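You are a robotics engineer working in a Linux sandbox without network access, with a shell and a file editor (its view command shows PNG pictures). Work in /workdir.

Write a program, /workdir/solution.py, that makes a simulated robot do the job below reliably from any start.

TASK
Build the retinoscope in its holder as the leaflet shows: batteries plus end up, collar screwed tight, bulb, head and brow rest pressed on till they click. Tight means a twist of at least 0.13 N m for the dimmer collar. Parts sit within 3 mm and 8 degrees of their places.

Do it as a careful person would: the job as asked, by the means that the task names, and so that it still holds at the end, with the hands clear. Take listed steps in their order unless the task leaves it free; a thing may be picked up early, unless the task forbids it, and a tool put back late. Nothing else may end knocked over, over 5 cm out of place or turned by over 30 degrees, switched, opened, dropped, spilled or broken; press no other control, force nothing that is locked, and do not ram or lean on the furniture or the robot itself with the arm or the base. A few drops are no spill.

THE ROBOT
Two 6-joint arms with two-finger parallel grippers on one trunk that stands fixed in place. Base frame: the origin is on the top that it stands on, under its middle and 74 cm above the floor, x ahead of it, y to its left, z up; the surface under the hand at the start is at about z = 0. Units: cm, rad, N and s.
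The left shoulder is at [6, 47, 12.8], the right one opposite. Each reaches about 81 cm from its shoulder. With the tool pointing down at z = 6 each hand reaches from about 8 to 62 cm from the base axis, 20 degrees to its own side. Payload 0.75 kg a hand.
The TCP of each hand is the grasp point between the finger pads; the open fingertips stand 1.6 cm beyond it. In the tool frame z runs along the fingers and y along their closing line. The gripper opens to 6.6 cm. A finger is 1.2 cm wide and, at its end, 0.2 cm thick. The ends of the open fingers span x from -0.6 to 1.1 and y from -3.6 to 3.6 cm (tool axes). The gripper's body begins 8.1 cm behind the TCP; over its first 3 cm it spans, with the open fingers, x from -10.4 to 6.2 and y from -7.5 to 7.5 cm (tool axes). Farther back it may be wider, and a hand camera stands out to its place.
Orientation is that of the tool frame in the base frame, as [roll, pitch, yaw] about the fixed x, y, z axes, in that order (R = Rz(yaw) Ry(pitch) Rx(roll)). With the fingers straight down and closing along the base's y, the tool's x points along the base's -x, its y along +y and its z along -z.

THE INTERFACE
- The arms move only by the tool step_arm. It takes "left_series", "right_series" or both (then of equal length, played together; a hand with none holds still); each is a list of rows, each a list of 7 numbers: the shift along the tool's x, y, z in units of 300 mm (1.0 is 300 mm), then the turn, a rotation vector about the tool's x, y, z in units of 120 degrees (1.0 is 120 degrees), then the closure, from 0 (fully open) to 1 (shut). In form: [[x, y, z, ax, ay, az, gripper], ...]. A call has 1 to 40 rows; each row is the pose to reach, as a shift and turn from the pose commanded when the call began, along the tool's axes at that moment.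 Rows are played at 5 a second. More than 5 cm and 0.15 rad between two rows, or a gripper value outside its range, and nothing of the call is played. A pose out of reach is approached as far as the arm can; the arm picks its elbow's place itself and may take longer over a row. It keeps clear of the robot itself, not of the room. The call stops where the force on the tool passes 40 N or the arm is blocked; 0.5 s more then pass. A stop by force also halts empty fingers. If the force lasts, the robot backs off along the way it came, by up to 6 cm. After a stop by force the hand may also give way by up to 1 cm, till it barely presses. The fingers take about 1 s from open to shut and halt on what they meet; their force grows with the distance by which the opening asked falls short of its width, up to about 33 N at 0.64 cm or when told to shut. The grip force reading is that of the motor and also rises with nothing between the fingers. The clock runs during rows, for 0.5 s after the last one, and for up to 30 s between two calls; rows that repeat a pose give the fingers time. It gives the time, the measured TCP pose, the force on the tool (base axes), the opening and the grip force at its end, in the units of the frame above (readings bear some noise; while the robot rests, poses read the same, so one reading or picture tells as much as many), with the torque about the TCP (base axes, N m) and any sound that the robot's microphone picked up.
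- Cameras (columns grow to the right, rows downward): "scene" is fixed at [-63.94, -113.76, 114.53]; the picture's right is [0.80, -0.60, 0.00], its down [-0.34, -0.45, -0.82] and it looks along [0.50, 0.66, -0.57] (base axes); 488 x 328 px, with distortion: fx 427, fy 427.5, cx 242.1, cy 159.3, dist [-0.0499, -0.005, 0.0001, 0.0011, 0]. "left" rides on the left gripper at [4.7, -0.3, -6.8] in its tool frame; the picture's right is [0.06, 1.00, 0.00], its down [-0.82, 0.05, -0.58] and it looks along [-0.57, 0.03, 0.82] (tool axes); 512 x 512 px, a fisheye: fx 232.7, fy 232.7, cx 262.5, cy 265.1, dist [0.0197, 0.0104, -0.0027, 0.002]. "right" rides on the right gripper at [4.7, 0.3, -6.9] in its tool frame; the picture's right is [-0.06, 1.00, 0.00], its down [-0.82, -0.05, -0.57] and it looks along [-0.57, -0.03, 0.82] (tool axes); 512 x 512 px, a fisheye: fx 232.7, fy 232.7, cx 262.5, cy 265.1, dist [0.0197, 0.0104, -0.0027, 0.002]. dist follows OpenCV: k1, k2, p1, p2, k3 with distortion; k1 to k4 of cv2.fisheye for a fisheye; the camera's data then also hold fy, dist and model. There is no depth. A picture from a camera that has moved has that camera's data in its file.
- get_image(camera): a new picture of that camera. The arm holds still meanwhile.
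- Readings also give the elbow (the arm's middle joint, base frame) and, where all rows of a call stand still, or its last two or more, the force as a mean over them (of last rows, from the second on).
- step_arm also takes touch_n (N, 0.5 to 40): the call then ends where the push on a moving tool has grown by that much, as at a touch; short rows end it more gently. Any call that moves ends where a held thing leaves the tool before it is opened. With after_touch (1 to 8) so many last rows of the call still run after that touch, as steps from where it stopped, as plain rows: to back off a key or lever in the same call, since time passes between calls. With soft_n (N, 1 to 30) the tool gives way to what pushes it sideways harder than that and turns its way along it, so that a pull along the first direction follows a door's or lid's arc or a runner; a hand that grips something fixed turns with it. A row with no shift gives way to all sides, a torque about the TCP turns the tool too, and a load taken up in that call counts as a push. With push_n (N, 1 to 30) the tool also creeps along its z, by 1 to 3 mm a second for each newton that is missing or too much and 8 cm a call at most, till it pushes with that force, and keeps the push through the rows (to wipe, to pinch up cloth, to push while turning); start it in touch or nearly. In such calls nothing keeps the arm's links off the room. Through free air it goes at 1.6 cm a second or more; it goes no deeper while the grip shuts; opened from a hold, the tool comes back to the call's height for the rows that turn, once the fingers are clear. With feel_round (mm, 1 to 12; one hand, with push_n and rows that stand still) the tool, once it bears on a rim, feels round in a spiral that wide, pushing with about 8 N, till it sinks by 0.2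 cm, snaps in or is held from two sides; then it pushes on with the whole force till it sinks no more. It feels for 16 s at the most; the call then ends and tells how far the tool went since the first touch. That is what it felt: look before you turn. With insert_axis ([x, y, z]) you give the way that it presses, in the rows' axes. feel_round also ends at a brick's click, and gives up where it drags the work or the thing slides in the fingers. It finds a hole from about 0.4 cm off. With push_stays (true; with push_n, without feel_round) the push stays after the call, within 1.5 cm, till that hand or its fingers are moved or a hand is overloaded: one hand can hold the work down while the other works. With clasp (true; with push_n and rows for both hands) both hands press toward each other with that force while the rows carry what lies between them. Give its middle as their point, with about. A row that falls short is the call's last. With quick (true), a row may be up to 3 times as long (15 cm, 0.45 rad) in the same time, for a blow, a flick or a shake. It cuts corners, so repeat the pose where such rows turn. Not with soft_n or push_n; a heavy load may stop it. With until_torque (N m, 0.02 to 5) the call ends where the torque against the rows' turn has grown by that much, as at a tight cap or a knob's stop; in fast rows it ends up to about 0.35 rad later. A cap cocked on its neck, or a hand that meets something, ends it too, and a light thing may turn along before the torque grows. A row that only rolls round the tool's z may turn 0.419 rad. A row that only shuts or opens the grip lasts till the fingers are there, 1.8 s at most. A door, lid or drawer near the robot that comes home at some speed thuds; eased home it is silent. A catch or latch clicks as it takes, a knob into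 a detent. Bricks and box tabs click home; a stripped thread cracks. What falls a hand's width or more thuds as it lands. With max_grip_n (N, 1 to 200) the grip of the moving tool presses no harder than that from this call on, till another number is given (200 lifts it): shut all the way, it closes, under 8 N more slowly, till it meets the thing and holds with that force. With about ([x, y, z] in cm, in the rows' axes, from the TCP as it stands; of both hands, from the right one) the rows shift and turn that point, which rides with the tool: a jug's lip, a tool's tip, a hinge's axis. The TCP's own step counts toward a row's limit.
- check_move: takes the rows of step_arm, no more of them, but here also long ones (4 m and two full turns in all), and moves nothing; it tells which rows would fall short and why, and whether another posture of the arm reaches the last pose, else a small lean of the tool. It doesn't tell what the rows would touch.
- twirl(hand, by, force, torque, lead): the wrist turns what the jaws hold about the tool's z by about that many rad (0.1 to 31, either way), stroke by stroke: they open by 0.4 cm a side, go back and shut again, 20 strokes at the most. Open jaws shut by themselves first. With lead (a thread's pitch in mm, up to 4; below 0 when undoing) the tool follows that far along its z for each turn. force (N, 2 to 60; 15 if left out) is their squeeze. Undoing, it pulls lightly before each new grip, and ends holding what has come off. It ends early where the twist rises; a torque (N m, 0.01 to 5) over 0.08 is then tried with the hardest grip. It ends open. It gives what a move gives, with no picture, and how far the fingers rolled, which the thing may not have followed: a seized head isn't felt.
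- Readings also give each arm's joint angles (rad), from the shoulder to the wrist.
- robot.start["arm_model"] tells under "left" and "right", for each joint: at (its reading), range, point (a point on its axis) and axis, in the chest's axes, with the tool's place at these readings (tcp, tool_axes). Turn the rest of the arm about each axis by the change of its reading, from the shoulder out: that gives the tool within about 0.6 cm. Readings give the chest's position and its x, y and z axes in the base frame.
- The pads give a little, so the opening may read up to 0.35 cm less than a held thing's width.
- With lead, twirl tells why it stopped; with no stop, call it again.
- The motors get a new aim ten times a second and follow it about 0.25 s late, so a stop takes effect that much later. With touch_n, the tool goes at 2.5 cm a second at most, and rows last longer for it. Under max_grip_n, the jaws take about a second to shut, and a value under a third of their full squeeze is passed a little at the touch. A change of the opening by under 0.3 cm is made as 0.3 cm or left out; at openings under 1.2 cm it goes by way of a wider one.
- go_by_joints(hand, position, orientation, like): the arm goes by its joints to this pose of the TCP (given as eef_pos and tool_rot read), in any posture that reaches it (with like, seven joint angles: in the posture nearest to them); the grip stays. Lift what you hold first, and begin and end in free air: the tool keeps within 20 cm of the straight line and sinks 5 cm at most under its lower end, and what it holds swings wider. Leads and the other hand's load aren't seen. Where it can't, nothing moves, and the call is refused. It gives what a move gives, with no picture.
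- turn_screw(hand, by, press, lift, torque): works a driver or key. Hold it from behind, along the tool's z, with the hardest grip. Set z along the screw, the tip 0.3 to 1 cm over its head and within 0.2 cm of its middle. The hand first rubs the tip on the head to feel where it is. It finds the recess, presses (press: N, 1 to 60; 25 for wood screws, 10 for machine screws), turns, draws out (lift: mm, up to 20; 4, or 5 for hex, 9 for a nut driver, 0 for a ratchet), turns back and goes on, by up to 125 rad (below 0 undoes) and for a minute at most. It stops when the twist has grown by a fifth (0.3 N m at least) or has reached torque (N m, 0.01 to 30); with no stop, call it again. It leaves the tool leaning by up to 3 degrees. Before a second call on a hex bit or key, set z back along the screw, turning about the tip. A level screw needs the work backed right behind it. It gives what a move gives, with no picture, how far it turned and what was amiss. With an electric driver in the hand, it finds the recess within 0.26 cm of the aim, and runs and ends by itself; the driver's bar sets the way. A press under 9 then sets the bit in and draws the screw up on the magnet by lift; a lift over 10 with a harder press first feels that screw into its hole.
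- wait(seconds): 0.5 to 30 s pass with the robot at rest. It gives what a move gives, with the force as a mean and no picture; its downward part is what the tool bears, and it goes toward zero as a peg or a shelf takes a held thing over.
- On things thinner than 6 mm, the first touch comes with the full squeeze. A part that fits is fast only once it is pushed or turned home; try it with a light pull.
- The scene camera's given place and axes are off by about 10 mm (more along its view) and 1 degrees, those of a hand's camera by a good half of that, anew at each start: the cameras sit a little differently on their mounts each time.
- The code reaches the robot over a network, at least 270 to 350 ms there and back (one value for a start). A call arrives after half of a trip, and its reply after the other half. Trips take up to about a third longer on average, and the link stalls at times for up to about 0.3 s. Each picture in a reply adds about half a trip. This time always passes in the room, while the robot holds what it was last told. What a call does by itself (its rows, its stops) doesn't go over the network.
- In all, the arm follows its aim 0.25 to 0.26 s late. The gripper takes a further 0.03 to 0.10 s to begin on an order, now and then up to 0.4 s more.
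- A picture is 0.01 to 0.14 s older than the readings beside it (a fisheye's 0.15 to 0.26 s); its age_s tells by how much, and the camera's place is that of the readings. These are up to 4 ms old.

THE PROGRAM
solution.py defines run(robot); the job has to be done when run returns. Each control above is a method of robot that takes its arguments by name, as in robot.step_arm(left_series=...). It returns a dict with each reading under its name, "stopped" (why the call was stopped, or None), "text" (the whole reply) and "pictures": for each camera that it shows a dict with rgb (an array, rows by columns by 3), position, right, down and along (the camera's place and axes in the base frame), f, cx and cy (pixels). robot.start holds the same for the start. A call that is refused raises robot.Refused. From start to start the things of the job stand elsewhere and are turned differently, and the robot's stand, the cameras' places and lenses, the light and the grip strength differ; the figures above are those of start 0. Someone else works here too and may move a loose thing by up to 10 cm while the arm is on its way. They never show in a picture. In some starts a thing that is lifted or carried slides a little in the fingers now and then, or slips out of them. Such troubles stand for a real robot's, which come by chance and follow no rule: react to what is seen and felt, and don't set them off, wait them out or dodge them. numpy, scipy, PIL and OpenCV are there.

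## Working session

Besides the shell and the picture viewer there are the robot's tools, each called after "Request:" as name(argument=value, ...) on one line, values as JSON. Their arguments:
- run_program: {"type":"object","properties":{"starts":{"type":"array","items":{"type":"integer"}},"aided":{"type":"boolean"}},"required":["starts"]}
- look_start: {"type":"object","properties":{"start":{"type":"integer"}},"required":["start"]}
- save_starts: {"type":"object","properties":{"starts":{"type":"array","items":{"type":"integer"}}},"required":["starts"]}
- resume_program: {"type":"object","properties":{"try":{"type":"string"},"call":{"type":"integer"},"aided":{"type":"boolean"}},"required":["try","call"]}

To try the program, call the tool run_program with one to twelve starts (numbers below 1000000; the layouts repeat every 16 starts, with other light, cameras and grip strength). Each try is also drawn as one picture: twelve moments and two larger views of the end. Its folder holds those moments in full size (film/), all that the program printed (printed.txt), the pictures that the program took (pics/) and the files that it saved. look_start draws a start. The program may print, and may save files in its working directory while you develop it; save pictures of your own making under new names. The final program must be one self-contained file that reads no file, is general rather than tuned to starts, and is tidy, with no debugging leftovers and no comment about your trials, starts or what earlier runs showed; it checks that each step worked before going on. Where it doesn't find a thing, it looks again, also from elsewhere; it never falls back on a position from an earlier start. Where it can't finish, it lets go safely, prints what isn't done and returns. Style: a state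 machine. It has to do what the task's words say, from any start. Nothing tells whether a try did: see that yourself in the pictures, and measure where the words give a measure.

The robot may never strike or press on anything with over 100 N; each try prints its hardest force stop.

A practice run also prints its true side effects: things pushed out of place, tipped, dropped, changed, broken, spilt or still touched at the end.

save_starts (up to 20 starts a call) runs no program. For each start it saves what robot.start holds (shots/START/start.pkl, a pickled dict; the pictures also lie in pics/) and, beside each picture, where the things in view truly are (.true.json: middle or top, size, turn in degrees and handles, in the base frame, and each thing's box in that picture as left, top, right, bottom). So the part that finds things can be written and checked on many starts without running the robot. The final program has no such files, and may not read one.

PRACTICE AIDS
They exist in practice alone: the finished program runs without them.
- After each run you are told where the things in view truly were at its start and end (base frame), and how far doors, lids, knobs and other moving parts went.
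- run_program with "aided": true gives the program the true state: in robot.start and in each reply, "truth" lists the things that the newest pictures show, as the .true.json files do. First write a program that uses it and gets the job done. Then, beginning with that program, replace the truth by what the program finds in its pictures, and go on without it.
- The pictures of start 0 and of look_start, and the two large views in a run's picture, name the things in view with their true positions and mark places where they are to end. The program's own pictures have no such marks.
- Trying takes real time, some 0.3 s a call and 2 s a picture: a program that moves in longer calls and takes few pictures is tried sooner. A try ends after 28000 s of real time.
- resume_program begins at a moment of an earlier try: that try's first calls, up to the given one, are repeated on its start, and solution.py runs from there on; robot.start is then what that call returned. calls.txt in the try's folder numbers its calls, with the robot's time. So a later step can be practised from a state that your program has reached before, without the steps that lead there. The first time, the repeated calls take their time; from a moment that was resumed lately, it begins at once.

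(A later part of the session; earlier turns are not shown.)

Request:
run_program(starts=[61,63,66,72,73,76], aided=true)

```text
start 61: the program ran to its end; ended at 1347 s after 577 calls; force stops 0; side effects: none; picture: runs/032_start61/film.png
truly, at the start (base frame, cm): handle holder middle [19.2, 5.6, 1.7], turned 48.0 degrees; retinoscope handle middle [20.2, -8.7, 6.2], turned -90.0 degrees; battery middle [14.2, -14.7, 3.3], turned -90.0 degrees; battery middle [9.3, -11.3, 3.3], turned 27.0 degrees; focusing sleeve middle [14.2, -8.7, 2.3], turned -90.0 degrees; dimmer collar middle [20.2, -14.7, 2.3], turned -90.0 degrees; retinoscope bulb middle [10.5, -24.0, 1.4], turned 82.0 degrees; retinoscope head middle [3.1, -23.3, 1.2], turned 13.0 degrees; brow rest middle [8.2, -16.9, 1.5], turned 176.0 degrees; retinoscope leaflet middle [48.3, 0.4, 13.3], turned -76.0 degrees; retinoscope board middle [14.2, -14.7, 1.4], turned -90.0 degrees
truly, at the end (base frame, cm): handle holder middle [19.2, 5.6, 1.7], turned 48.0 degrees; retinoscope handle middle [19.2, 5.7, 6.6], turned -14.0 degrees; focusing sleeve middle [19.2, 5.7, 14.0], turned -45.0 degrees; dimmer collar middle [19.2, 5.7, 12.6], turned -77.0 degrees; retinoscope head middle [19.2, 5.7, 17.6], turned 49.0 degrees; brow rest middle [19.2, 5.7, 21.3], turned 49.0 degrees; orange t-shirt middle [30.2, 48.7, 2.8], its own corners (two of the hem, then the upper outer ends) [[23.9, 50.5, 0.2], [26.7, 41.8, 0.2], [29.8, 39.1, 0.1], [25.8, 56.9, 0.1]], the middle of its top edge [40.1, 46.6, 0.2], 20% lying open; retinoscope board middle [14.2, -14.7, 1.4], turned -90.0 degrees; retinoscope leaflet middle [48.3, 0.4, 13.3], turned -76.0 degrees

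start 63: the program ran to its end; ended at 1411 s after 577 calls; force stops 0; side effects: none; picture: runs/032_start63/film.png
truly, at the start (base frame, cm): handle holder middle [18.7, 10.5, 1.7], turned 131.0 degrees; retinoscope handle middle [20.5, -8.5, 6.2], turned -93.0 degrees; battery middle [14.2, -14.3, 3.3], turned -93.0 degrees; battery middle [5.3, -12.9, 3.3], turned -146.0 degrees; focusing sleeve middle [20.5, -22.9, 2.3], turned 98.0 degrees; dimmer collar middle [20.1, -16.6, 2.3], turned -93.0 degrees; retinoscope bulb middle [16.2, -23.9, 1.4], turned -13.0 degrees; retinoscope head middle [10.9, -19.9, 2.0], turned 164.0 degrees; brow rest middle [4.8, -21.5, 1.5], turned 16.0 degrees; orange t-shirt middle [30.2, 48.7, 2.8], its own corners (two of the hem, then the upper outer ends) [[23.9, 50.5, 0.2], [26.8, 41.8, 0.2], [29.8, 39.1, 0.1], [25.8, 56.9, 0.1]], the middle of its top edge [40.2, 46.6, 0.2], 20% lying open; retinoscope leaflet middle [60.1, -9.0, 13.3], turned -88.0 degrees; retinoscope board middle [14.2, -14.3, 1.4], turned -93.0 degrees
truly, at the end (base frame, cm): handle holder middle [18.7, 10.5, 1.7], turned 131.0 degrees; retinoscope handle middle [18.7, 10.5, 6.6], turned 130.0 degrees; focusing sleeve middle [18.7, 10.5, 14.0], turned 57.0 degrees; dimmer collar middle [18.7, 10.5, 12.6], turned -35.0 degrees; retinoscope head middle [18.7, 10.5, 17.6], turned 131.0 degrees; brow rest middle [18.7, 10.5, 21.3], turned 131.0 degrees; orange t-shirt middle [30.2, 48.7, 2.8], its own corners (two of the hem, then the upper outer ends) [[23.9, 50.5, 0.2], [26.8, 41.8, 0.2], [29.8, 39.1, 0.1], [25.8, 56.9, 0.1]], the middle of its top edge [40.2, 46.6, 0.2], 20% lying open; retinoscope board middle [14.2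, -14.2, 1.4], turned -93.0 degrees

start 66: the program ran to its end; ended at 1658 s after 721 calls; force stops 0; side effects: none; picture: runs/032_start66/film.png
truly, at the start (base frame, cm): handle holder middle [20.8, 8.4, 1.7], turned 75.0 degrees; retinoscope handle middle [19.8, -10.2, 6.2], turned -93.0 degrees; battery middle [7.7, -15.1, 3.3], turned 25.0 degrees; battery middle [13.3, -21.9, 3.3], turned -53.0 degrees; focusing sleeve middle [14.0, -12.2, 2.3], turned 133.0 degrees; dimmer collar middle [19.5, -16.2, 2.3], turned -93.0 degrees; retinoscope bulb middle [7.8, -9.6, 2.5], turned -93.0 degrees; retinoscope head middle [19.6, -24.4, 2.0], turned 108.0 degrees; brow rest middle [6.7, -23.5, 1.5], turned -1.0 degrees; orange t-shirt middle [30.2, 48.7, 2.8], its own corners (two of the hem, then the upper outer ends) [[23.9, 50.5, 0.2], [26.8, 41.8, 0.2], [29.8, 39.1, 0.1], [25.8, 56.9, 0.1]], the middle of its top edge [40.2, 46.6, 0.2], 20% lying open; retinoscope board middle [13.5, -15.9, 1.4], turned -93.0 degrees
truly, at the end (base frame, cm): handle holder middle [20.8, 8.4, 1.7], turned 75.0 degrees; retinoscope handle middle [20.8, 8.4, 6.6], turned -107.0 degrees; focusing sleeve middle [20.8, 8.4, 14.0], turned -139.0 degrees; dimmer collar middle [20.8, 8.4, 12.6], turned -163.0 degrees; retinoscope head middle [20.8, 8.4, 17.6], turned 76.0 degrees; brow rest middle [20.8, 8.4, 21.3], turned 76.0 degrees; orange t-shirt middle [30.2, 48.7, 2.8], its own corners (two of the hem, then the upper outer ends) [[23.9, 50.5, 0.2], [26.8, 41.8, 0.2], [29.8, 39.1, 0.1], [25.8, 56.9, 0.1]], the middle of its top edge [40.2, 46.6, 0.2], 20% lying open; retinoscope board middle [13.6, -15.8, 1.4], turned -93.0 degrees; retinoscope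 leaflet middle [55.3, 1.8, 13.3], turned -90.0 degrees

start 72: the program ran to its end; ended at 1586 s after 674 calls; force stops 0; side effects: none; picture: runs/032_start72/film.png
truly, at the start (base frame, cm): handle holder middle [21.6, 6.7, 1.7], turned -109.0 degrees; retinoscope handle middle [28.8, -0.5, 1.6], turned 156.0 degrees; battery middle [4.8, -23.4, 3.3], turned -180.0 degrees; battery middle [12.1, -28.3, 1.3], turned -180.0 degrees; focusing sleeve middle [11.3, -8.0, 2.3], turned -11.0 degrees; dimmer collar middle [16.2, -10.9, 2.3], turned 87.0 degrees; retinoscope bulb middle [5.9, -15.1, 1.4], turned -23.0 degrees; retinoscope head middle [17.9, -20.7, 2.0], turned 165.0 degrees; brow rest middle [9.5, -16.2, 1.5], turned 72.0 degrees; retinoscope leaflet middle [51.9, -0.3, 13.3], turned -83.0 degrees; retinoscope board middle [14.2, -14.7, 1.4], turned -90.0 degrees
truly, at the end (base frame, cm): handle holder middle [21.6, 6.7, 1.7], turned -109.0 degrees; retinoscope handle middle [21.6, 6.7, 6.6], turned -110.0 degrees; focusing sleeve middle [21.6, 6.6, 14.0], turned -139.0 degrees; dimmer collar middle [21.6, 6.7, 12.6], turned 1.0 degrees; retinoscope head middle [21.6, 6.7, 17.6], turned -107.0 degrees; brow rest middle [21.6, 6.7, 21.3], turned -107.0 degrees; orange t-shirt middle [30.2, 48.7, 2.8], its own corners (two of the hem, then the upper outer ends) [[23.9, 50.5, 0.2], [26.7, 41.8, 0.2], [29.8, 39.1, 0.1], [25.8, 56.9, 0.1]], the middle of its top edge [40.1, 46.6, 0.2], 20% lying open; retinoscope board middle [14.2, -14.7, 1.4], turned -90.0 degrees; retinoscope leaflet middle [51.9, -0.3, 13.3], turned -83.0 degrees

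start 73: the program ran to its end; ended at 1429 s after 611 calls; force stops 0; side effects: none; picture: runs/032_start73/film.png
truly, at the start (base frame, cm): handle holder middle [20.1, 12.7, 1.7], turned 51.0 degrees; retinoscope handle middle [20.2, -8.7, 6.2], turned -90.0 degrees; battery middle [14.2, -14.7, 3.3], turned -90.0 degrees; battery middle [7.1, -13.2, 3.3], turned -113.0 degrees; focusing sleeve middle [14.2, -8.7, 2.3], turned -90.0 degrees; dimmer collar middle [3.8, -20.8, 2.0], turned -176.0 degrees; retinoscope bulb middle [8.2, -8.7, 2.5], turned -90.0 degrees; retinoscope head middle [10.6, -19.8, 2.0], turned -177.0 degrees; brow rest middle [20.1, -25.8, 0.9], turned -1.0 degrees; retinoscope board middle [14.2, -14.7, 1.4], turned -90.0 degrees; retinoscope leaflet middle [55.4, -6.3, 13.3], turned -75.0 degrees
truly, at the end (base frame, cm): handle holder middle [20.1, 12.7, 1.7], turned 51.0 degrees; retinoscope handle middle [20.1, 12.7, 6.6], turned 109.0 degrees; focusing sleeve middle [20.2, 12.7, 14.0], turned -40.0 degrees; dimmer collar middle [20.1, 12.7, 12.6], turned 62.0 degrees; retinoscope head middle [20.1, 12.7, 17.6], turned 52.0 degrees; brow rest middle [20.1, 12.7, 21.3], turned 51.0 degrees; orange t-shirt middle [30.2, 48.7, 2.8], its own corners (two of the hem, then the upper outer ends) [[23.9, 50.5, 0.2], [26.7, 41.8, 0.2], [29.8, 39.1, 0.1], [25.8, 56.9, 0.1]], the middle of its top edge [40.1, 46.6, 0.2], 20% lying open; retinoscope board middle [14.3, -14.7, 1.4], turned -90.0 degrees; retinoscope leaflet middle [55.4, -6.3, 13.3], turned -75.0 degrees

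start 76: the program ran to its end; ended at 1819 s after 777 calls; force stops 3, the hardest at 40 N; side effects: none; picture: runs/032_start76/film.png
truly, at the start (base frame, cm): handle holder middle [15.7, -2.5, 1.7], turned 42.0 degrees; retinoscope handle middle [7.5, -23.2, 6.2], turned 37.0 degrees; battery middle [12.9, -23.6, 3.3], turned -86.0 degrees; battery middle [10.3, -30.3, 3.3], turned -167.0 degrees; focusing sleeve middle [12.5, -17.6, 2.3], turned -86.0 degrees; dimmer collar middle [18.9, -23.1, 2.3], turned -86.0 degrees; retinoscope bulb middle [16.2, -19.0, 1.5], turned -141.0 degrees; retinoscope head middle [19.3, -29.1, 4.2], turned -86.0 degrees; brow rest middle [5.5, -31.2, 1.5], turned -90.0 degrees; orange t-shirt middle [30.2, 38.7, 2.8], its own corners (two of the hem, then the upper outer ends) [[23.9, 40.5, 0.2], [26.8, 31.8, 0.2], [29.8, 29.1, 0.1], [25.8, 46.9, 0.1]], the middle of its top edge [40.2, 36.6, 0.2], 20% lying open; retinoscope board middle [12.9, -23.6, 1.4], turned -86.0 degrees; retinoscope leaflet middle [56.7, -11.5, 13.3], turned -83.0 degrees
truly, at the end (base frame, cm): handle holder middle [15.7, -2.5, 1.7], turned 42.0 degrees; retinoscope handle middle [15.7, -2.5, 6.6], turned -18.0 degrees; focusing sleeve middle [15.7, -2.5, 14.0], turned -20.0 degrees; dimmer collar middle [15.7, -2.5, 12.6], turned -35.0 degrees; retinoscope head middle [15.7, -2.5, 17.6], turned 43.0 degrees; brow rest middle [15.7, -2.5, 21.3], turned 43.0 degrees; orange t-shirt middle [30.2, 38.7, 2.8], its own corners (two of the hem, then the upper outer ends) [[23.9, 40.5, 0.2], [26.8, 31.8, 0.2], [29.8, 29.1, 0.1], [25.8, 46.9, 0.1]], the middle of its top edge [40.2, 36.6, 0.2], 20% lying open; retinoscope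 board middle [12.9, -23.7, 1.4], turned -86.0 degrees; retinoscope leaflet middle [56.7, -11.5, 13.3], turned -83.0 degrees
```

```bash
cd /workdir; cat dev/tr.sh; bash dev/tr.sh 032 2>&1 | cut -c1-260 | head -120
```

```text
#!/bin/bash
# tr.sh RUN: state traces
for d in runs/$1_start*; do echo -n "${d#runs/}: "; grep -E "^==|SETBACK|CRASH|REFUSED|END|done|built|heard|wiggle" $d/printed.txt | sed -E 's/^== ([a-z_]{3})[a-z_]* ([a-z]{2}).*/\1.\2/; s/!! SETBACK [a-z ]*:(.*)/[!\1]/; s/.*heard: *([a-z]*).*/<\1>/; s/ *wiggle.*/~/' | tr '\n' ' ' | sed -E 's/loc\.(..) pic\... car\... ins\... /\U\1 /g; s/loc\.(..) pic\... car\... set\... /\U\1\E-stage /g; s/che\.../chk/g; s/~ ~/~~/g; s/~ ~/~~/g' | cut -c1-${2:-900}; echo; done
032_start61: sea.ha HA ~ chk loc.ba [! something else has been moved] sea.ba BA ~ chk BA ~ chk CO chk scr.co BU ~ <snap> chk SL ~ chk HE-stage HE ~~ chk [! it faces the wrong way] pic.he car.he ins.he ~ chk pre.he <snap> chk BR chk str.br chk pre.br <snap> chk

032_start63: sea.ha HA ~ chk BA-stage BA ~ chk loc.ba [! something else has been moved] sea.ba BA ~ chk CO ~ chk scr.co BU <snap> chk SL ~ chk HE ~ chk [! it faces the wrong way] pic.he car.he ins.he ~ chk pre.he <snap> chk BR ~ chk str.br chk pre.br <snap> ch

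032_start66: sea.ha HA ~~~ chk BA ~ chk BA ~ chk CO ~ chk scr.co loc.bu pic.bu [! not held as it should be] rec.bu sea.bu BU chk pre.bu <snap> chk SL ~ chk HE-stage HE ~ chk [! it faces the wrong way] pic.he car.he ins.he ~ chk pre.he <snap> chk BR-stage BR ch

032_start72: sea.ha HA-stage HA ~ chk BA-stage BA ~ chk BA chk CO chk scr.co BU <snap> chk SL ~ chk loc.he pic.he car.he [! the holder has been moved] sea.he car.he ins.he chk [! it faces the wrong way] pic.he car.he ins.he ~ chk pre.he <snap> chk BR-stage BR 

032_start73: sea.ha HA ~ chk BA ~ chk BA-stage BA ~ chk CO ~ chk scr.co BU ~ <snap> chk SL ~ chk HE ~~ chk [! it faces the wrong way] pic.he car.he ins.he ~ chk pre.he <snap> chk BR-stage BR chk str.br chk pre.br <snap> chk The retinoscope is built. END t1429 

032_start76: sea.ha HA ~~~~~~ wit.ha car.ha ins.ha ~~~~~~ wit.ha car.ha ins.ha ~~~~~~ wit.ha car.ha ins.ha ~~~~~~ wit.ha [! it does not go in] rec.ha set.ha HA ~ chk BA ~ chk BA ~ chk loc.co pic.co car.co [! stopped in row 9 (right hand): the held thing left t
```

```bash
cd /workdir; for d in runs/032_start*; do echo "=== $d"; grep -E "facing|SABOT|SETBACK|^== (straighten|recover|withdraw)|END|CRASH|built|Not done" $d/printed.txt | cut -c1-170; done
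```

```text
=== runs/032_start61
!! SETBACK battery: something else has been moved
  facing +1.49 sum 0.40 head [3.2 -22.9 1.4] y13 t92 /y13 t91 err [0.16 -0.18 0.18]
  SABOTAGE head
  facing -1.39 sum 0.40 FLIPPED head [16.1 -31.8 1.4] y89 t92 /y89 t92 err [0.30 -0.09 0.18]
  SABOTAGE head
  facing -0.80 sum 0.40 FLIPPED head [19.1 6.3 17.6] y-132 t1 /y-132 t0 err [-0.00 0.16 -0.12]
!! SETBACK head: it faces the wrong way
  facing +1.25 sum 0.40 head [19.3 6.2 17.6] y49 t1 /y49 t0 err [0.04 0.00 -0.04]
  facing +0.21 sum 0.11 brow rest [8.4 -16.5 1.5] y176 t90 /y176 t90 err [0.24 -0.16 0.01]
  facing +1.21 sum 0.40 brow rest [19.2 6.2 21.4] y49 t1 /y49 t0 err [-0.01 0.06 0.03]
== straighten brow rest t1254 call 536
  facing +1.19 sum 0.40 brow rest [19.2 6.2 21.4] y50 t1 /y49 t0 err [-0.02 0.08 0.03]
The retinoscope is built.
END t1347
=== runs/032_start63
!! SETBACK battery: something else has been moved
  facing +1.45 sum 0.40 head [10.9 -19.9 2.1] y164 t91 /y164 t90 err [0.36 -0.14 0.08]
  SABOTAGE head
  facing -2.04 sum 0.40 FLIPPED head [18.3 10.7 17.6] y-47 t1 /y-48 t0 err [-0.02 0.10 -0.06]
!! SETBACK head: it faces the wrong way
  facing +1.91 sum 0.40 head [18.4 10.6 17.6] y132 t1 /y132 t0 err [0.03 0.02 -0.08]
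  facing +0.38 sum 0.19 brow rest [4.8 -21.5 1.4] y17 t90 /y16 t90 err [0.38 -0.20 -0.03]
  facing +0.99 sum 0.40 brow rest [18.4 10.7 21.4] y131 t2 /y131 t0 err [0.03 0.07 0.03]
== straighten brow rest t1312 call 532
  facing +0.89 sum 0.40 brow rest [18.4 10.7 21.4] y131 t2 /y131 t0 err [0.02 0.08 0.05]
The retinoscope is built.
END t1410
=== runs/032_start66
!! SETBACK bulb: not held as it should be
== recover bulb t725 call 311
  facing +1.94 sum 0.40 head [19.6 -24.1 2.2] y108 t92 /y108 t92 err [0.50 -0.13 0.18]
  SABOTAGE head
  facing -1.85 sum 0.40 FLIPPED head [28.0 -2.6 3.4] y-150 t0 /y-151 t0 err [0.23 0.13 0.02]
  SABOTAGE head
  facing -1.04 sum 0.40 FLIPPED head [20.3 8.9 17.6] y-103 t1 /y-103 t0 err [0.04 0.07 -0.05]
!! SETBACK head: it faces the wrong way
  facing +1.31 sum 0.40 head [20.4 8.8 17.7] y77 t0 /y76 t0 err [0.09 -0.01 -0.01]
  facing +0.72 sum 0.36 brow rest [6.7 -23.3 1.5] y0 t90 /y-1 t90 err [0.42 -0.24 0.01]
  facing +0.00 sum 0.36 brow rest [27.8 -2.8 0.7] y-89 t90 /y-91 t90 err [0.17 0.09 0.01]
  facing +0.72 sum 0.40 brow rest [20.3 8.9 21.6] y76 t1 /y76 t0 err [0.00 0.06 0.18]
== straighten brow rest t1551 call 677
  facing +0.92 sum 0.40 brow rest [20.3 8.9 21.5] y76 t1 /y76 t0 err [0.04 0.07 0.13]
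The retinoscope is built.
END t1658
=== runs/032_start72
  facing +1.81 sum 0.40 head [17.7 -20.8 2.2] y164 t92 /y165 t92 err [0.32 -0.15 0.18]
  SABOTAGE head
!! SETBACK head: the holder has been moved
  facing -1.05 sum 0.40 FLIPPED head [21.2 6.7 17.6] y68 t0 /y70 t0 err [0.04 -0.07 -0.03]
!! SETBACK head: it faces the wrong way
  facing +1.08 sum 0.40 head [21.1 6.8 17.7] y-107 t0 /y-107 t0 err [0.06 0.15 -0.02]
  facing -0.73 sum 0.36 FLIPPED brow rest [9.2 -16.3 1.5] y71 t90 /y72 t90 err [0.15 -0.20 0.01]
  facing +1.04 sum 0.40 brow rest [28.0 -3.1 0.9] y119 t0 /y119 t0 err [0.12 -0.11 0.02]
  facing +0.80 sum 0.40 brow rest [21.1 6.8 21.4] y-105 t1 /y-107 t0 err [0.08 0.11 0.04]
== straighten brow rest t1479 call 623
  facing +0.58 sum 0.40 brow rest [21.1 6.8 21.4] y-105 t0 /y-107 t0 err [0.08 0.11 0.02]
The retinoscope is built.
END t1585
=== runs/032_start73
  facing +1.89 sum 0.40 head [10.3 -19.8 2.2] y-177 t92 /y-177 t92 err [-0.18 0.04 0.18]
  SABOTAGE head
  facing -1.08 sum 0.40 FLIPPED head [19.9 12.8 17.6] y-130 t1 /y-128 t0 err [-0.01 0.11 -0.10]
!! SETBACK head: it faces the wrong way
  facing +1.30 sum 0.40 head [20.0 12.7 17.6] y50 t1 /y52 t0 err [0.09 0.02 -0.04]
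  facing +0.70 sum 0.35 brow rest [19.7 -25.9 0.9] y-2 t180 /y-1 t180 err [-0.22 -0.10 0.02]
  facing +0.72 sum 0.40 brow rest [29.0 -14.1 0.7] y30 t90 /y31 t90 err [-0.22 -0.15 0.01]
  facing +0.56 sum 0.40 brow rest [19.9 12.8 21.4] y50 t2 /y50 t0 err [-0.01 0.08 0.05]
== straighten brow rest t1330 call 565
  facing +0.22 sum 0.40 brow rest [20.0 12.7 21.4] y50 t3 /y50 t0 err [0.05 0.05 0.04]
The retinoscope is built.
END t1429
=== runs/032_start76
== withdraw handle t152 call 58
== withdraw handle t204 call 81
== withdraw handle t257 call 104
== withdraw handle t302 call 122
!! SETBACK handle: it does not go in
== recover handle t307 call 124
!! SETBACK collar: stopped in row 9 (right hand): the held thing left the tool; the commanded pose is now the measured one
== recover collar t703 call 300
  facing -1.19 sum 0.40 FLIPPED head [19.9 -29.4 4.2] y-77 t0 /y-86 t0 err [0.46 0.01 0.02]
  SABOTAGE head
  facing -1.07 sum 0.40 FLIPPED head [15.9 -2.6 17.6] y-139 t1 /y-141 t0 err [0.04 0.05 -0.08]
!! SETBACK head: it faces the wrong way
  facing -0.66 sum 0.33 FLIPPED brow rest [6.1 -31.8 1.5] y-88 t90 /y-89 t90 err [0.45 -0.25 0.01]
  facing +1.18 sum 0.40 brow rest [28.3 -3.0 0.7] y148 t90 /y149 t90 err [0.13 0.14 0.01]
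  facing +1.03 sum 0.40 brow rest [15.9 -2.6 21.5] y43 t1 /y42 t0 err [-0.03 0.11 0.12]
== straighten brow rest t1721 call 731
  facing +1.06 sum 0.40 brow rest [15.9 -2.7 21.4] y43 t2 /y42 t0 err [-0.02 0.07 0.07]
The retinoscope is built.
END t1819
```

```bash
cd /workdir; sed -n 1,150p runs/032_start76/printed.txt | cut -c1-230
```

```text
== search handle t0 call 0
  marks afresh True True [0.49 0.46]
  marks [13.3 -23.8 1.4] y-85 [15.8 -2.6 1.7] y43 gauge [ 0.08 -0.14 -0.02]
  parts sleeve [12.8 -17.8 2.3] t0 0.57 | battery [10.8 -30.6 3.3] t0 0.48 | battery [13.3 -23.8 3.3] t1 0.46 | head [19.9 -29.2 4.2] t0 0.45 | collar [19.3 -23.3 2.3] t0 0.41 | handle [7.9 -23.4 6.2] t0 0.50 | bulb [16.6 -19.1 1.
== locate handle t51 call 24
  #10 r arm 0.13/0.2 marks [0.52 0.54] w6.59
  #11 r arm 0.18/0.3 marks [0.64 0.59] w6.59
  found 0.54 0.09 handle [7.9 -23.5 6.2] y-81 t0 /y37 t0 err [0.27 -0.12 0.02]
== pick handle t81 call 28
  leg r 83/0->-151/0 w3.2 c0.1 final
  #12 r arm 0.04/0.2 marks [0.66 0.56] w4.50
     refit 0.08/0.9 0.48 handle [7.9 -23.5 6.2] y-81 t0 /y37 t0 err [0.29 -0.20 0.03]
     approach [-0.01 -0.02 0.03] 0.2
     glide [0.10 -0.03 -0.04] 0.4 F[0 1 4]
== carry handle t108 call 40
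  #13 r arm 0.04/0.0 marks [0.66 0.00] w3.07
     mv 0.41/0.9 sup 46 0.26 handle [7.9 -23.6 10.0] y-82 t1 /y37 t0 err [0.27 -0.14 0.15]
  #14 r arm 0.17/0.3 marks [0.66 0.56] w3.07
     mv 0.30/1.6 sup 24 0.14 handle [15.3 -2.7 10.4] y43 t1 /y162 t0 err [-0.16 -0.11 0.03]
     height 5.00 rise 0.00
  leg r -151/0->-151/-1 w3.2 c0.1 final
  #15 r arm 0.03/0.1 marks [0.66 0.52] w3.07
     mv 0.12/0.9 sup 25 0.14 handle [15.6 -2.6 10.5] y43 t1 /y162 t1 err [-0.25 -0.09 0.03]
     height 5.10 rise 0.00
== insert handle t118 call 45
     approach [-0.01 -0.05 0.11] 0.3
     glide [0.07 0.22 0.62] 0.6 F[1 3 16]
     wiggle [-0.21 -0.01 3.26] F3 w3.09
     wiggle [-0.02 -0.08 3.27] F-0 w3.09
     wiggle [-0.02 0.05 3.27] F3 w3.09
     wiggle [-0.05 -0.10 3.27] F-1 w3.09
     wiggle [0.19 -0.03 3.28] F-0 w3.09
     wiggle [-0.15 0.13 3.27] F1 w3.09
  #16 r arm 0.02/0.1 marks [0.69 0.45] w3.09
     mv 0.04/1.5 sup 21 0.14 handle [15.8 -2.6 8.7] y43 t2 /y162 t0 err [-0.30 -0.10 -0.08]
     height 3.30 rise 0.00
== withdraw handle t152 call 58
== carry handle t157 call 60
  #17 r arm 0.02/0.1 marks [0.67 0.51] w3.09
     mv 0.07/1.2 sup 23 0.13 handle [15.7 -2.9 10.3] y42 t3 /y162 t1 err [-0.33 -0.18 -0.06]
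  leg r -151/-1->-151/-4 w3.2 c0.1 final
  #18 r arm 0.02/0.0 marks [0.66 0.51] w3.09
     mv 0.02/0.1 sup 23 0.14 handle [15.8 -2.8 10.9] y43 t0 /y162 t3 err [-0.32 -0.14 -0.08]
     height 5.49 rise 0.00
== insert handle t160 call 63
     approach [0.07 0.03 0.06] 0.2
     glide [0.11 0.12 0.56] 0.7 F[1 4 14]
     wiggle [0.03 -0.13 3.25] F1 w3.07
     wiggle [-0.02 -0.15 3.26] F-1 w3.09
     wiggle [-0.01 0.15 3.27] F1 w3.07
     wiggle [-0.06 0.05 3.24] F2 w3.07
     wiggle [-0.22 0.17 3.19] F0 w3.07
     wiggle [0.12 -0.26 3.18] F3 w3.07
  #19 r arm 0.02/0.1 marks [0.70 0.55] w3.07
     mv 0.19/5.9 sup 22 0.13 handle [15.8 -2.8 8.7] y60 t6 /y179 t5 err [0.02 -0.02 0.06]
     height 3.36 rise 0.00
== withdraw handle t204 call 81
== carry handle t209 call 83
  #20 r arm 0.01/0.1 marks [0.74 0.56] w3.07
     mv 0.01/0.1 sup 24 0.14 handle [15.8 -2.9 10.2] y60 t5 /y179 t4 err [0.00 -0.06 0.02]
  leg r -135/-4->-151/0 w3.2 c0.1 final
  #21 r arm 0.03/0.1 marks [0.66 0.55] w3.07
     mv 0.07/0.5 sup 19 0.11 handle [15.6 -2.6 10.7] y43 t1 /y163 t1 err [-0.14 -0.03 0.05]
     height 5.33 rise 0.00
== insert handle t212 call 86
     approach [-0.06 -0.01 0.35] 0.4
     glide [-0.02 0.03 1.03] 0.7 F[-1 -6 18]
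     wiggle [-0.15 -0.04 3.68] F6 w3.07
     wiggle [0.30 0.14 3.52] F11 w3.07
     wiggle [-0.04 -0.03 3.51] F8 w3.07
     wiggle [-0.05 0.05 3.42] F8 w3.07
     wiggle [0.17 -0.10 3.36] F8 w3.07
     wiggle [0.24 0.16 3.33] F9 w3.07
  #22 r arm 0.05/0.0 marks [0.63 0.50] w3.07
     mv 0.18/16.6 sup 15 0.11 handle [15.7 -2.7 8.7] y26 t17 /y145 t14 err [-0.24 -0.04 0.08]
     height 3.48 rise 0.00
== withdraw handle t257 call 104
== carry handle t262 call 106
  #23 r arm 0.02/0.1 marks [0.63 0.51] w3.07
     mv 0.05/0.4 sup 16 0.10 handle [15.7 -2.8 10.0] y25 t16 /y144 t14 err [-0.26 -0.07 0.04]
  leg r -169/0->-151/-15 w3.2 c0.4 final
  #24 r arm 0.03/0.0 marks [0.64 0.58] w3.07
     mv 0.06/0.6 sup 17 0.11 handle [15.8 -2.7 10.8] y42 t0 /y162 t2 err [-0.17 -0.08 0.06]
     height 5.44 rise 0.00
== insert handle t266 call 109
     approach [-0.04 0.02 -0.05] 0.3
     glide [0.02 0.37 0.80] 1.0 F[0 4 15]
     wiggle [-0.33 -0.51 3.37] F2 w3.07
     wiggle [0.25 -0.03 3.36] F0 w3.07
     wiggle [0.05 -0.05 3.33] F-1 w3.07
     wiggle [-0.08 -0.07 3.32] F-2 w3.07
     wiggle [0.05 0.05 3.28] F0 w3.07
     wiggle [-0.02 0.01 3.28] F-0 w3.07
  #25 r arm 0.03/0.2 marks [0.57 0.61] w3.07
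     mv 0.13/0.4 sup 13 0.09 handle [15.9 -2.6 8.8] y72 t0 /y-168 t3 err [-0.10 -0.20 0.09]
     height 3.37 rise 0.00
== withdraw handle t302 call 122
!! SETBACK handle: it does not go in
== recover handle t307 call 124
== set_down handle t322 call 128
     approach [-0.07 0.04 0.30] 0.5
     glide [-0.01 0.12 0.63] 0.6 F[-2 -3 2]
== locate handle t340 call 138
  #26 r arm 0.03/0.3 marks [0.65 0.59] w6.58
  #27 r arm 0.05/0.1 marks [0.67 0.54] w6.58
  found 0.57 0.19 handle [27.7 -3.3 5.4] y-103 t0 /y14 t0 err [0.00 0.17 0.02]
== pick handle t356 call 143
  leg l 166/0->133/0 w3.2 c0.1 final
  #28 l arm 0.49/0.5 marks [0.61 0.47] w4.50
     refit 0.03/0.5 0.49 handle [27.7 -3.3 5.4] y-103 t0 /y14 t0 err [0.06 0.14 0.02]
     approach [0.04 0.03 0.23] 0.5
     glide [-0.03 0.01 0.33] 0.3 F[-2 4 2]
== carry handle t389 call 156
  #29 l arm 0.02/0.1 marks [0.59 0.00] w3.17
     mv 0.11/0.9 sup 45 0.26 handle [27.7 -3.2 9.6] y-103 t1 /y14 t1 err [0.01 0.13 -0.07]
  leg l 166/0->133/0 w3.3 c0.1 final
  #30 l arm 0.13/0.3 marks [0.61 0.55] w3.17
     mv 0.16/0.8 sup 19 0.11 handle [15.9 -2.3 10.6] y-136 t1 /y-19 t1 err [-0.12 0.14 0.05]
     height 5.23 rise 0.00
== insert handle t394 call 159
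     approach [0.04 -0.16 0.08] 0.2
     glide [0.03 -0.10 0.61] 0.7 F[2 -7 15]
     wiggle [-0.09 0.12 2.14] F1 w3.17
     glide [0.02 0.01 0.19] 0.4 F[1 -2 3]
  #31 l arm 0.05/0.1 marks [0.49 0.49] w3.17
     mv 0.07/0.4 sup 18 0.15 handle [15.7 -2.5 6.6] y-137 t0 /y-19 t0 err [-0.07 0.04 0.04]
     height 1.22 rise 0.00
== check handle t445 call 187
  #32 l arm 0.10/0.2 marks [0.55 0.39] w6.56
  #33 l arm 0.12/0.3 marks [0.56 0.33] w6.56
  mounted 0.51 z1.08 aside 0.07 handle [15.8 -2.6 6.5] y-137 t0 /y-20 t0 err [-0.00 -0.01 -0.09]
== locate battery t459 call 192
  #34 r arm 0.07/0.1 marks [0.71 0.51] w6.58
  #35 r arm 0.01/0.1 marks [0.54 0.00] w6.58
  found 0.59 0.60 battery [10.8 -30.5 3.3] y0 t0 /y-167 t0 err [0.39 -0.10 0.02]
== pick battery t483 call 198
  leg r 60/0->103/0 w2.6 c0.1 final
  #36 r arm 0.05/0.2 marks [0.65 0.58] w3.87
     refit 0.02/0.2 0.50 battery [10.8 -30.5 3.3] y0 t0 /y-167 t0 err [0.40 -0.07 0.02]
     approach [0.02 0.03 -0.04] 0.2
     glide [-0.06 0.01 -0.01] 0.2 F[1 1 5]
== carry battery t508 call 210
  #37 r arm 0.01/0.1 marks [0.67 0.73] w2.45
     mv 0.14/0.6 sup 33 0.55 battery [10.7 -30.7 7.7] y0 t0 /y-167 t1 err [0.39 -0.12 0.19]
  #38 r arm 0.03/0.1 marks [0.57 0.54] w2.45
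     mv 0.05/0.3 sup 30 0.48 battery [15.7 -2.6 16.3] y43 t1 /y-125 t1 err [-0.01 0.01 0.07]
     mv 0.01/0.0 sup 17 0.28 handle [15.8 -2.6 6.6] y-137 t0 /y-20 t0 err [-0.00 -0.10 0.02]
     height 13.85 rise -0.00
== insert battery t513 call 213
     approach [-0.01 -0.05 0.22] 0.2
```

View /workdir/runs/032_start76/film.png

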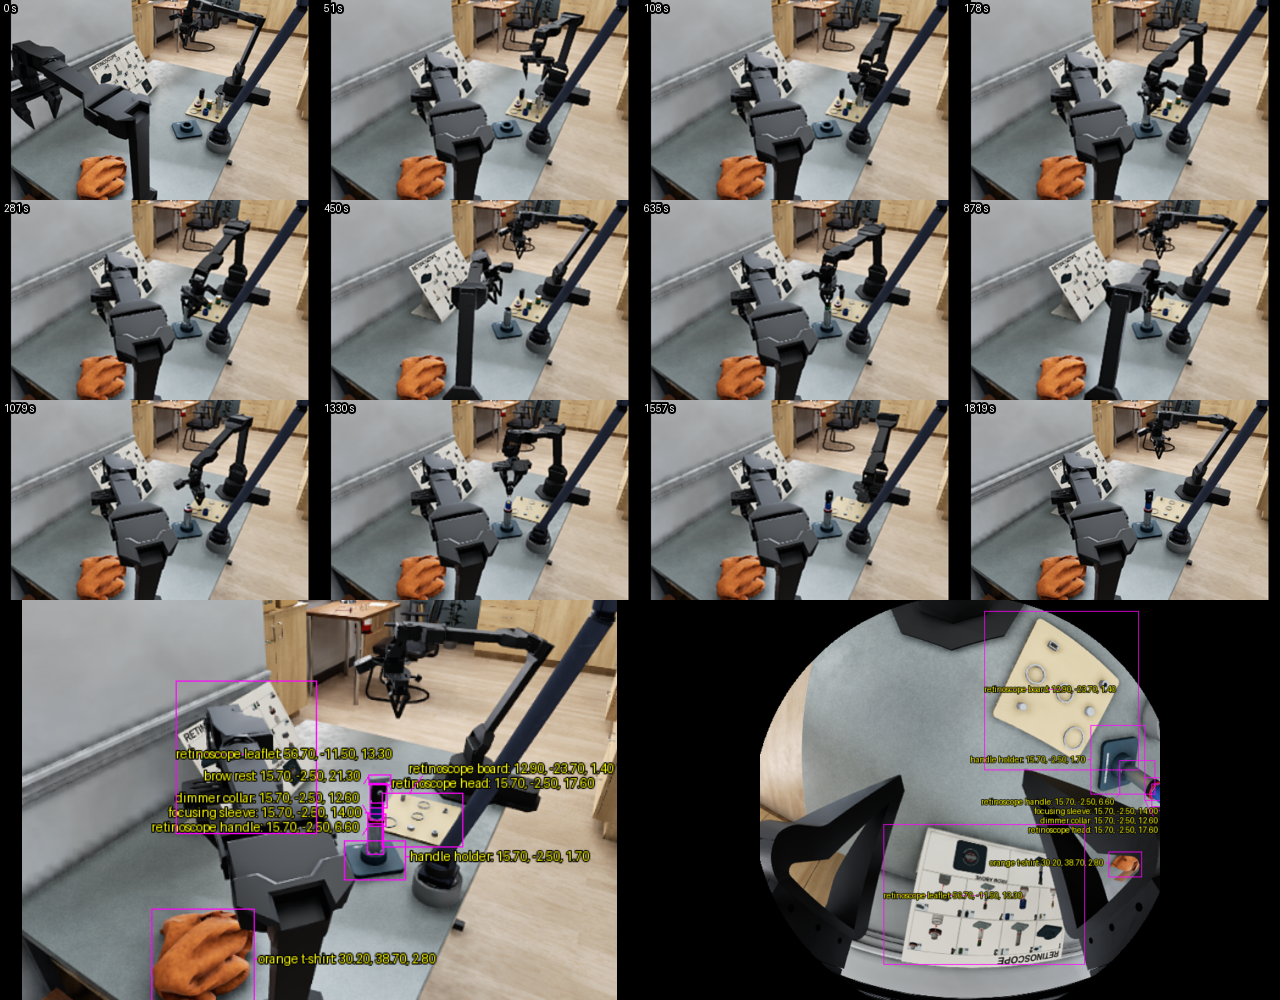

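```bash
cd /workdir; grep -n -E "~[0-9]+ " runs/032_start76/printed.txt | cut -c1-250; echo; grep -n -B12 -A30 "held thing left" runs/032_start76/printed.txt | cut -c1-200 | head -90
```

```text
206:      ~703  stop 9 (right hand): the held thing left the tool
257:      ~1020 {'until_torque': 0.07} stop 19 (left hand): the torque grew by the amount asked
320:      ~1184  heard: snap
404:      ~1420  stop 6 (right hand): the force on the tool passed its limit at 40 N (the readings are from after the stop)
405:      ~1437  stop 6 (right hand): the force on the tool passed its limit at 40 N (the readings are from after the stop)
408:      ~1451  heard: snap | stop 16 (right hand): the force on the tool passed its limit at 40 N (the readings are from after the stop)
502:      ~1790  heard: snap

194-  #50 r arm 0.05/0.0 marks [0.59 0.61] w6.59
195-  #51 r arm 0.01/0.1 marks [0.65 0.43] w6.59
196-  found 0.38 0.40 collar [19.3 -23.4 2.3] y-127 t0 /y-86 t0 err [0.36 -0.01 0.02]
197-== pick collar t673 call 286
198-  leg r 52/0->-136/0 w1.7 c0.5 final
199-  #52 r arm 0.04/0.0 marks [0.68 0.00] w3.01
200-     refit 0.02/0.1 0.54 collar [19.3 -23.4 2.3] y-127 t0 /y-86 t0 err [0.34 -0.02 0.03]
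201-     approach [-0.04 0.07 0.04] 0.4
202-     glide [-0.05 -0.05 0.05] 0.1 F[0 2 5]
203-== carry collar t699 call 298
204-  #53 r arm 0.02/0.0 marks [0.67 0.00] w1.68
205-     mv 0.11/0.3 sup 22 0.34 collar [19.3 -23.4 6.4] y-127 t0 /y-86 t0 err [0.43 0.01 0.14]
206:      ~703  stop 9 (right hand): the held thing left the tool
207:!! SETBACK collar: stopped in row 9 (right hand): the held thing left the tool; the commanded pose is now the measured one
208-== recover collar t703 call 300
209-== search collar t712 call 304
210-  marks afresh False True [0.51 0.40]
211-  marks [13.3 -24.0 1.4] y-85 [15.8 -2.7 1.7] y43 gauge [ 0.13 -0.24 -0.02]
212-  parts sleeve [12.8 -17.9 2.3] t0 0.60 | head [19.9 -29.4 4.2] t0 0.45 | collar [19.9 -19.4 2.7] t11 0.42 | bulb [16.5 -19.3 1.4] t89 0.38 | brow rest [6.0 -31.6 1.5] t90 0.49 |
213-== locate collar t754 call 323
214-  #62 r arm 0.08/0.1 marks [0.62 0.37] w6.58
215-  #63 r arm 0.05/0.1 marks [0.60 0.54] w6.58
216-  found 0.36 0.40 collar [19.9 -19.5 2.6] y-3 t9 /y-55 t9 err [0.24 -0.07 -0.02]
217-== pick collar t775 call 328
218-  leg r -80/-9->-4/0 w1.7 c0.6 final
219-  #64 r arm 0.04/0.1 marks [0.68 0.57] w2.98
220-     refit 0.05/0.3 0.48 collar [19.9 -19.5 2.6] y-3 t9 /y-55 t9 err [0.28 -0.10 -0.02]
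221-     approach [0.05 -0.01 -0.03] 0.2
222-     glide [0.08 -0.07 -0.00] 0.2 F[1 1 5]
223-== carry collar t808 call 341
224-  #65 r arm 0.03/0.1 marks [0.67 0.54] w1.58
225-     mv 0.14/0.7 sup 27 0.38 collar [19.7 -19.7 6.7] y-3 t10 /y-60 t8 err [0.35 -0.02 0.09]
226-  #66 r arm 0.03/0.1 marks [0.58 0.54] w1.58
227-     mv 0.02/1.6 sup 24 0.36 collar [16.0 -2.7 15.8] y73 t2 /y16 t1 err [0.04 0.04 0.03]
228-     mv 0.04/0.4 sup 14 0.34 handle [15.9 -2.7 6.6] y-137 t0 /y-19 t0 err [0.03 -0.08 0.03]
229-     height 14.31 rise 0.00
230-== insert collar t814 call 344
231-     approach [-0.03 0.04 -0.01] 0.2
232-     glide [-0.14 -0.03 0.20] 0.4 F[1 3 7]
233-  #67 r arm 0.03/0.0 marks [0.58 0.51] w1.58
234-     mv 0.03/0.7 sup 23 0.34 collar [15.8 -2.7 13.0] y73 t1 /y16 t1 err [0.04 -0.01 0.12]
235-     mv 0.05/0.5 sup 7 0.32 handle [15.8 -2.7 6.6] y-137 t0 /y-19 t1 err [-0.05 0.01 0.02]
236-     height 11.51 rise -0.01
237-== check collar t833 call 355
```

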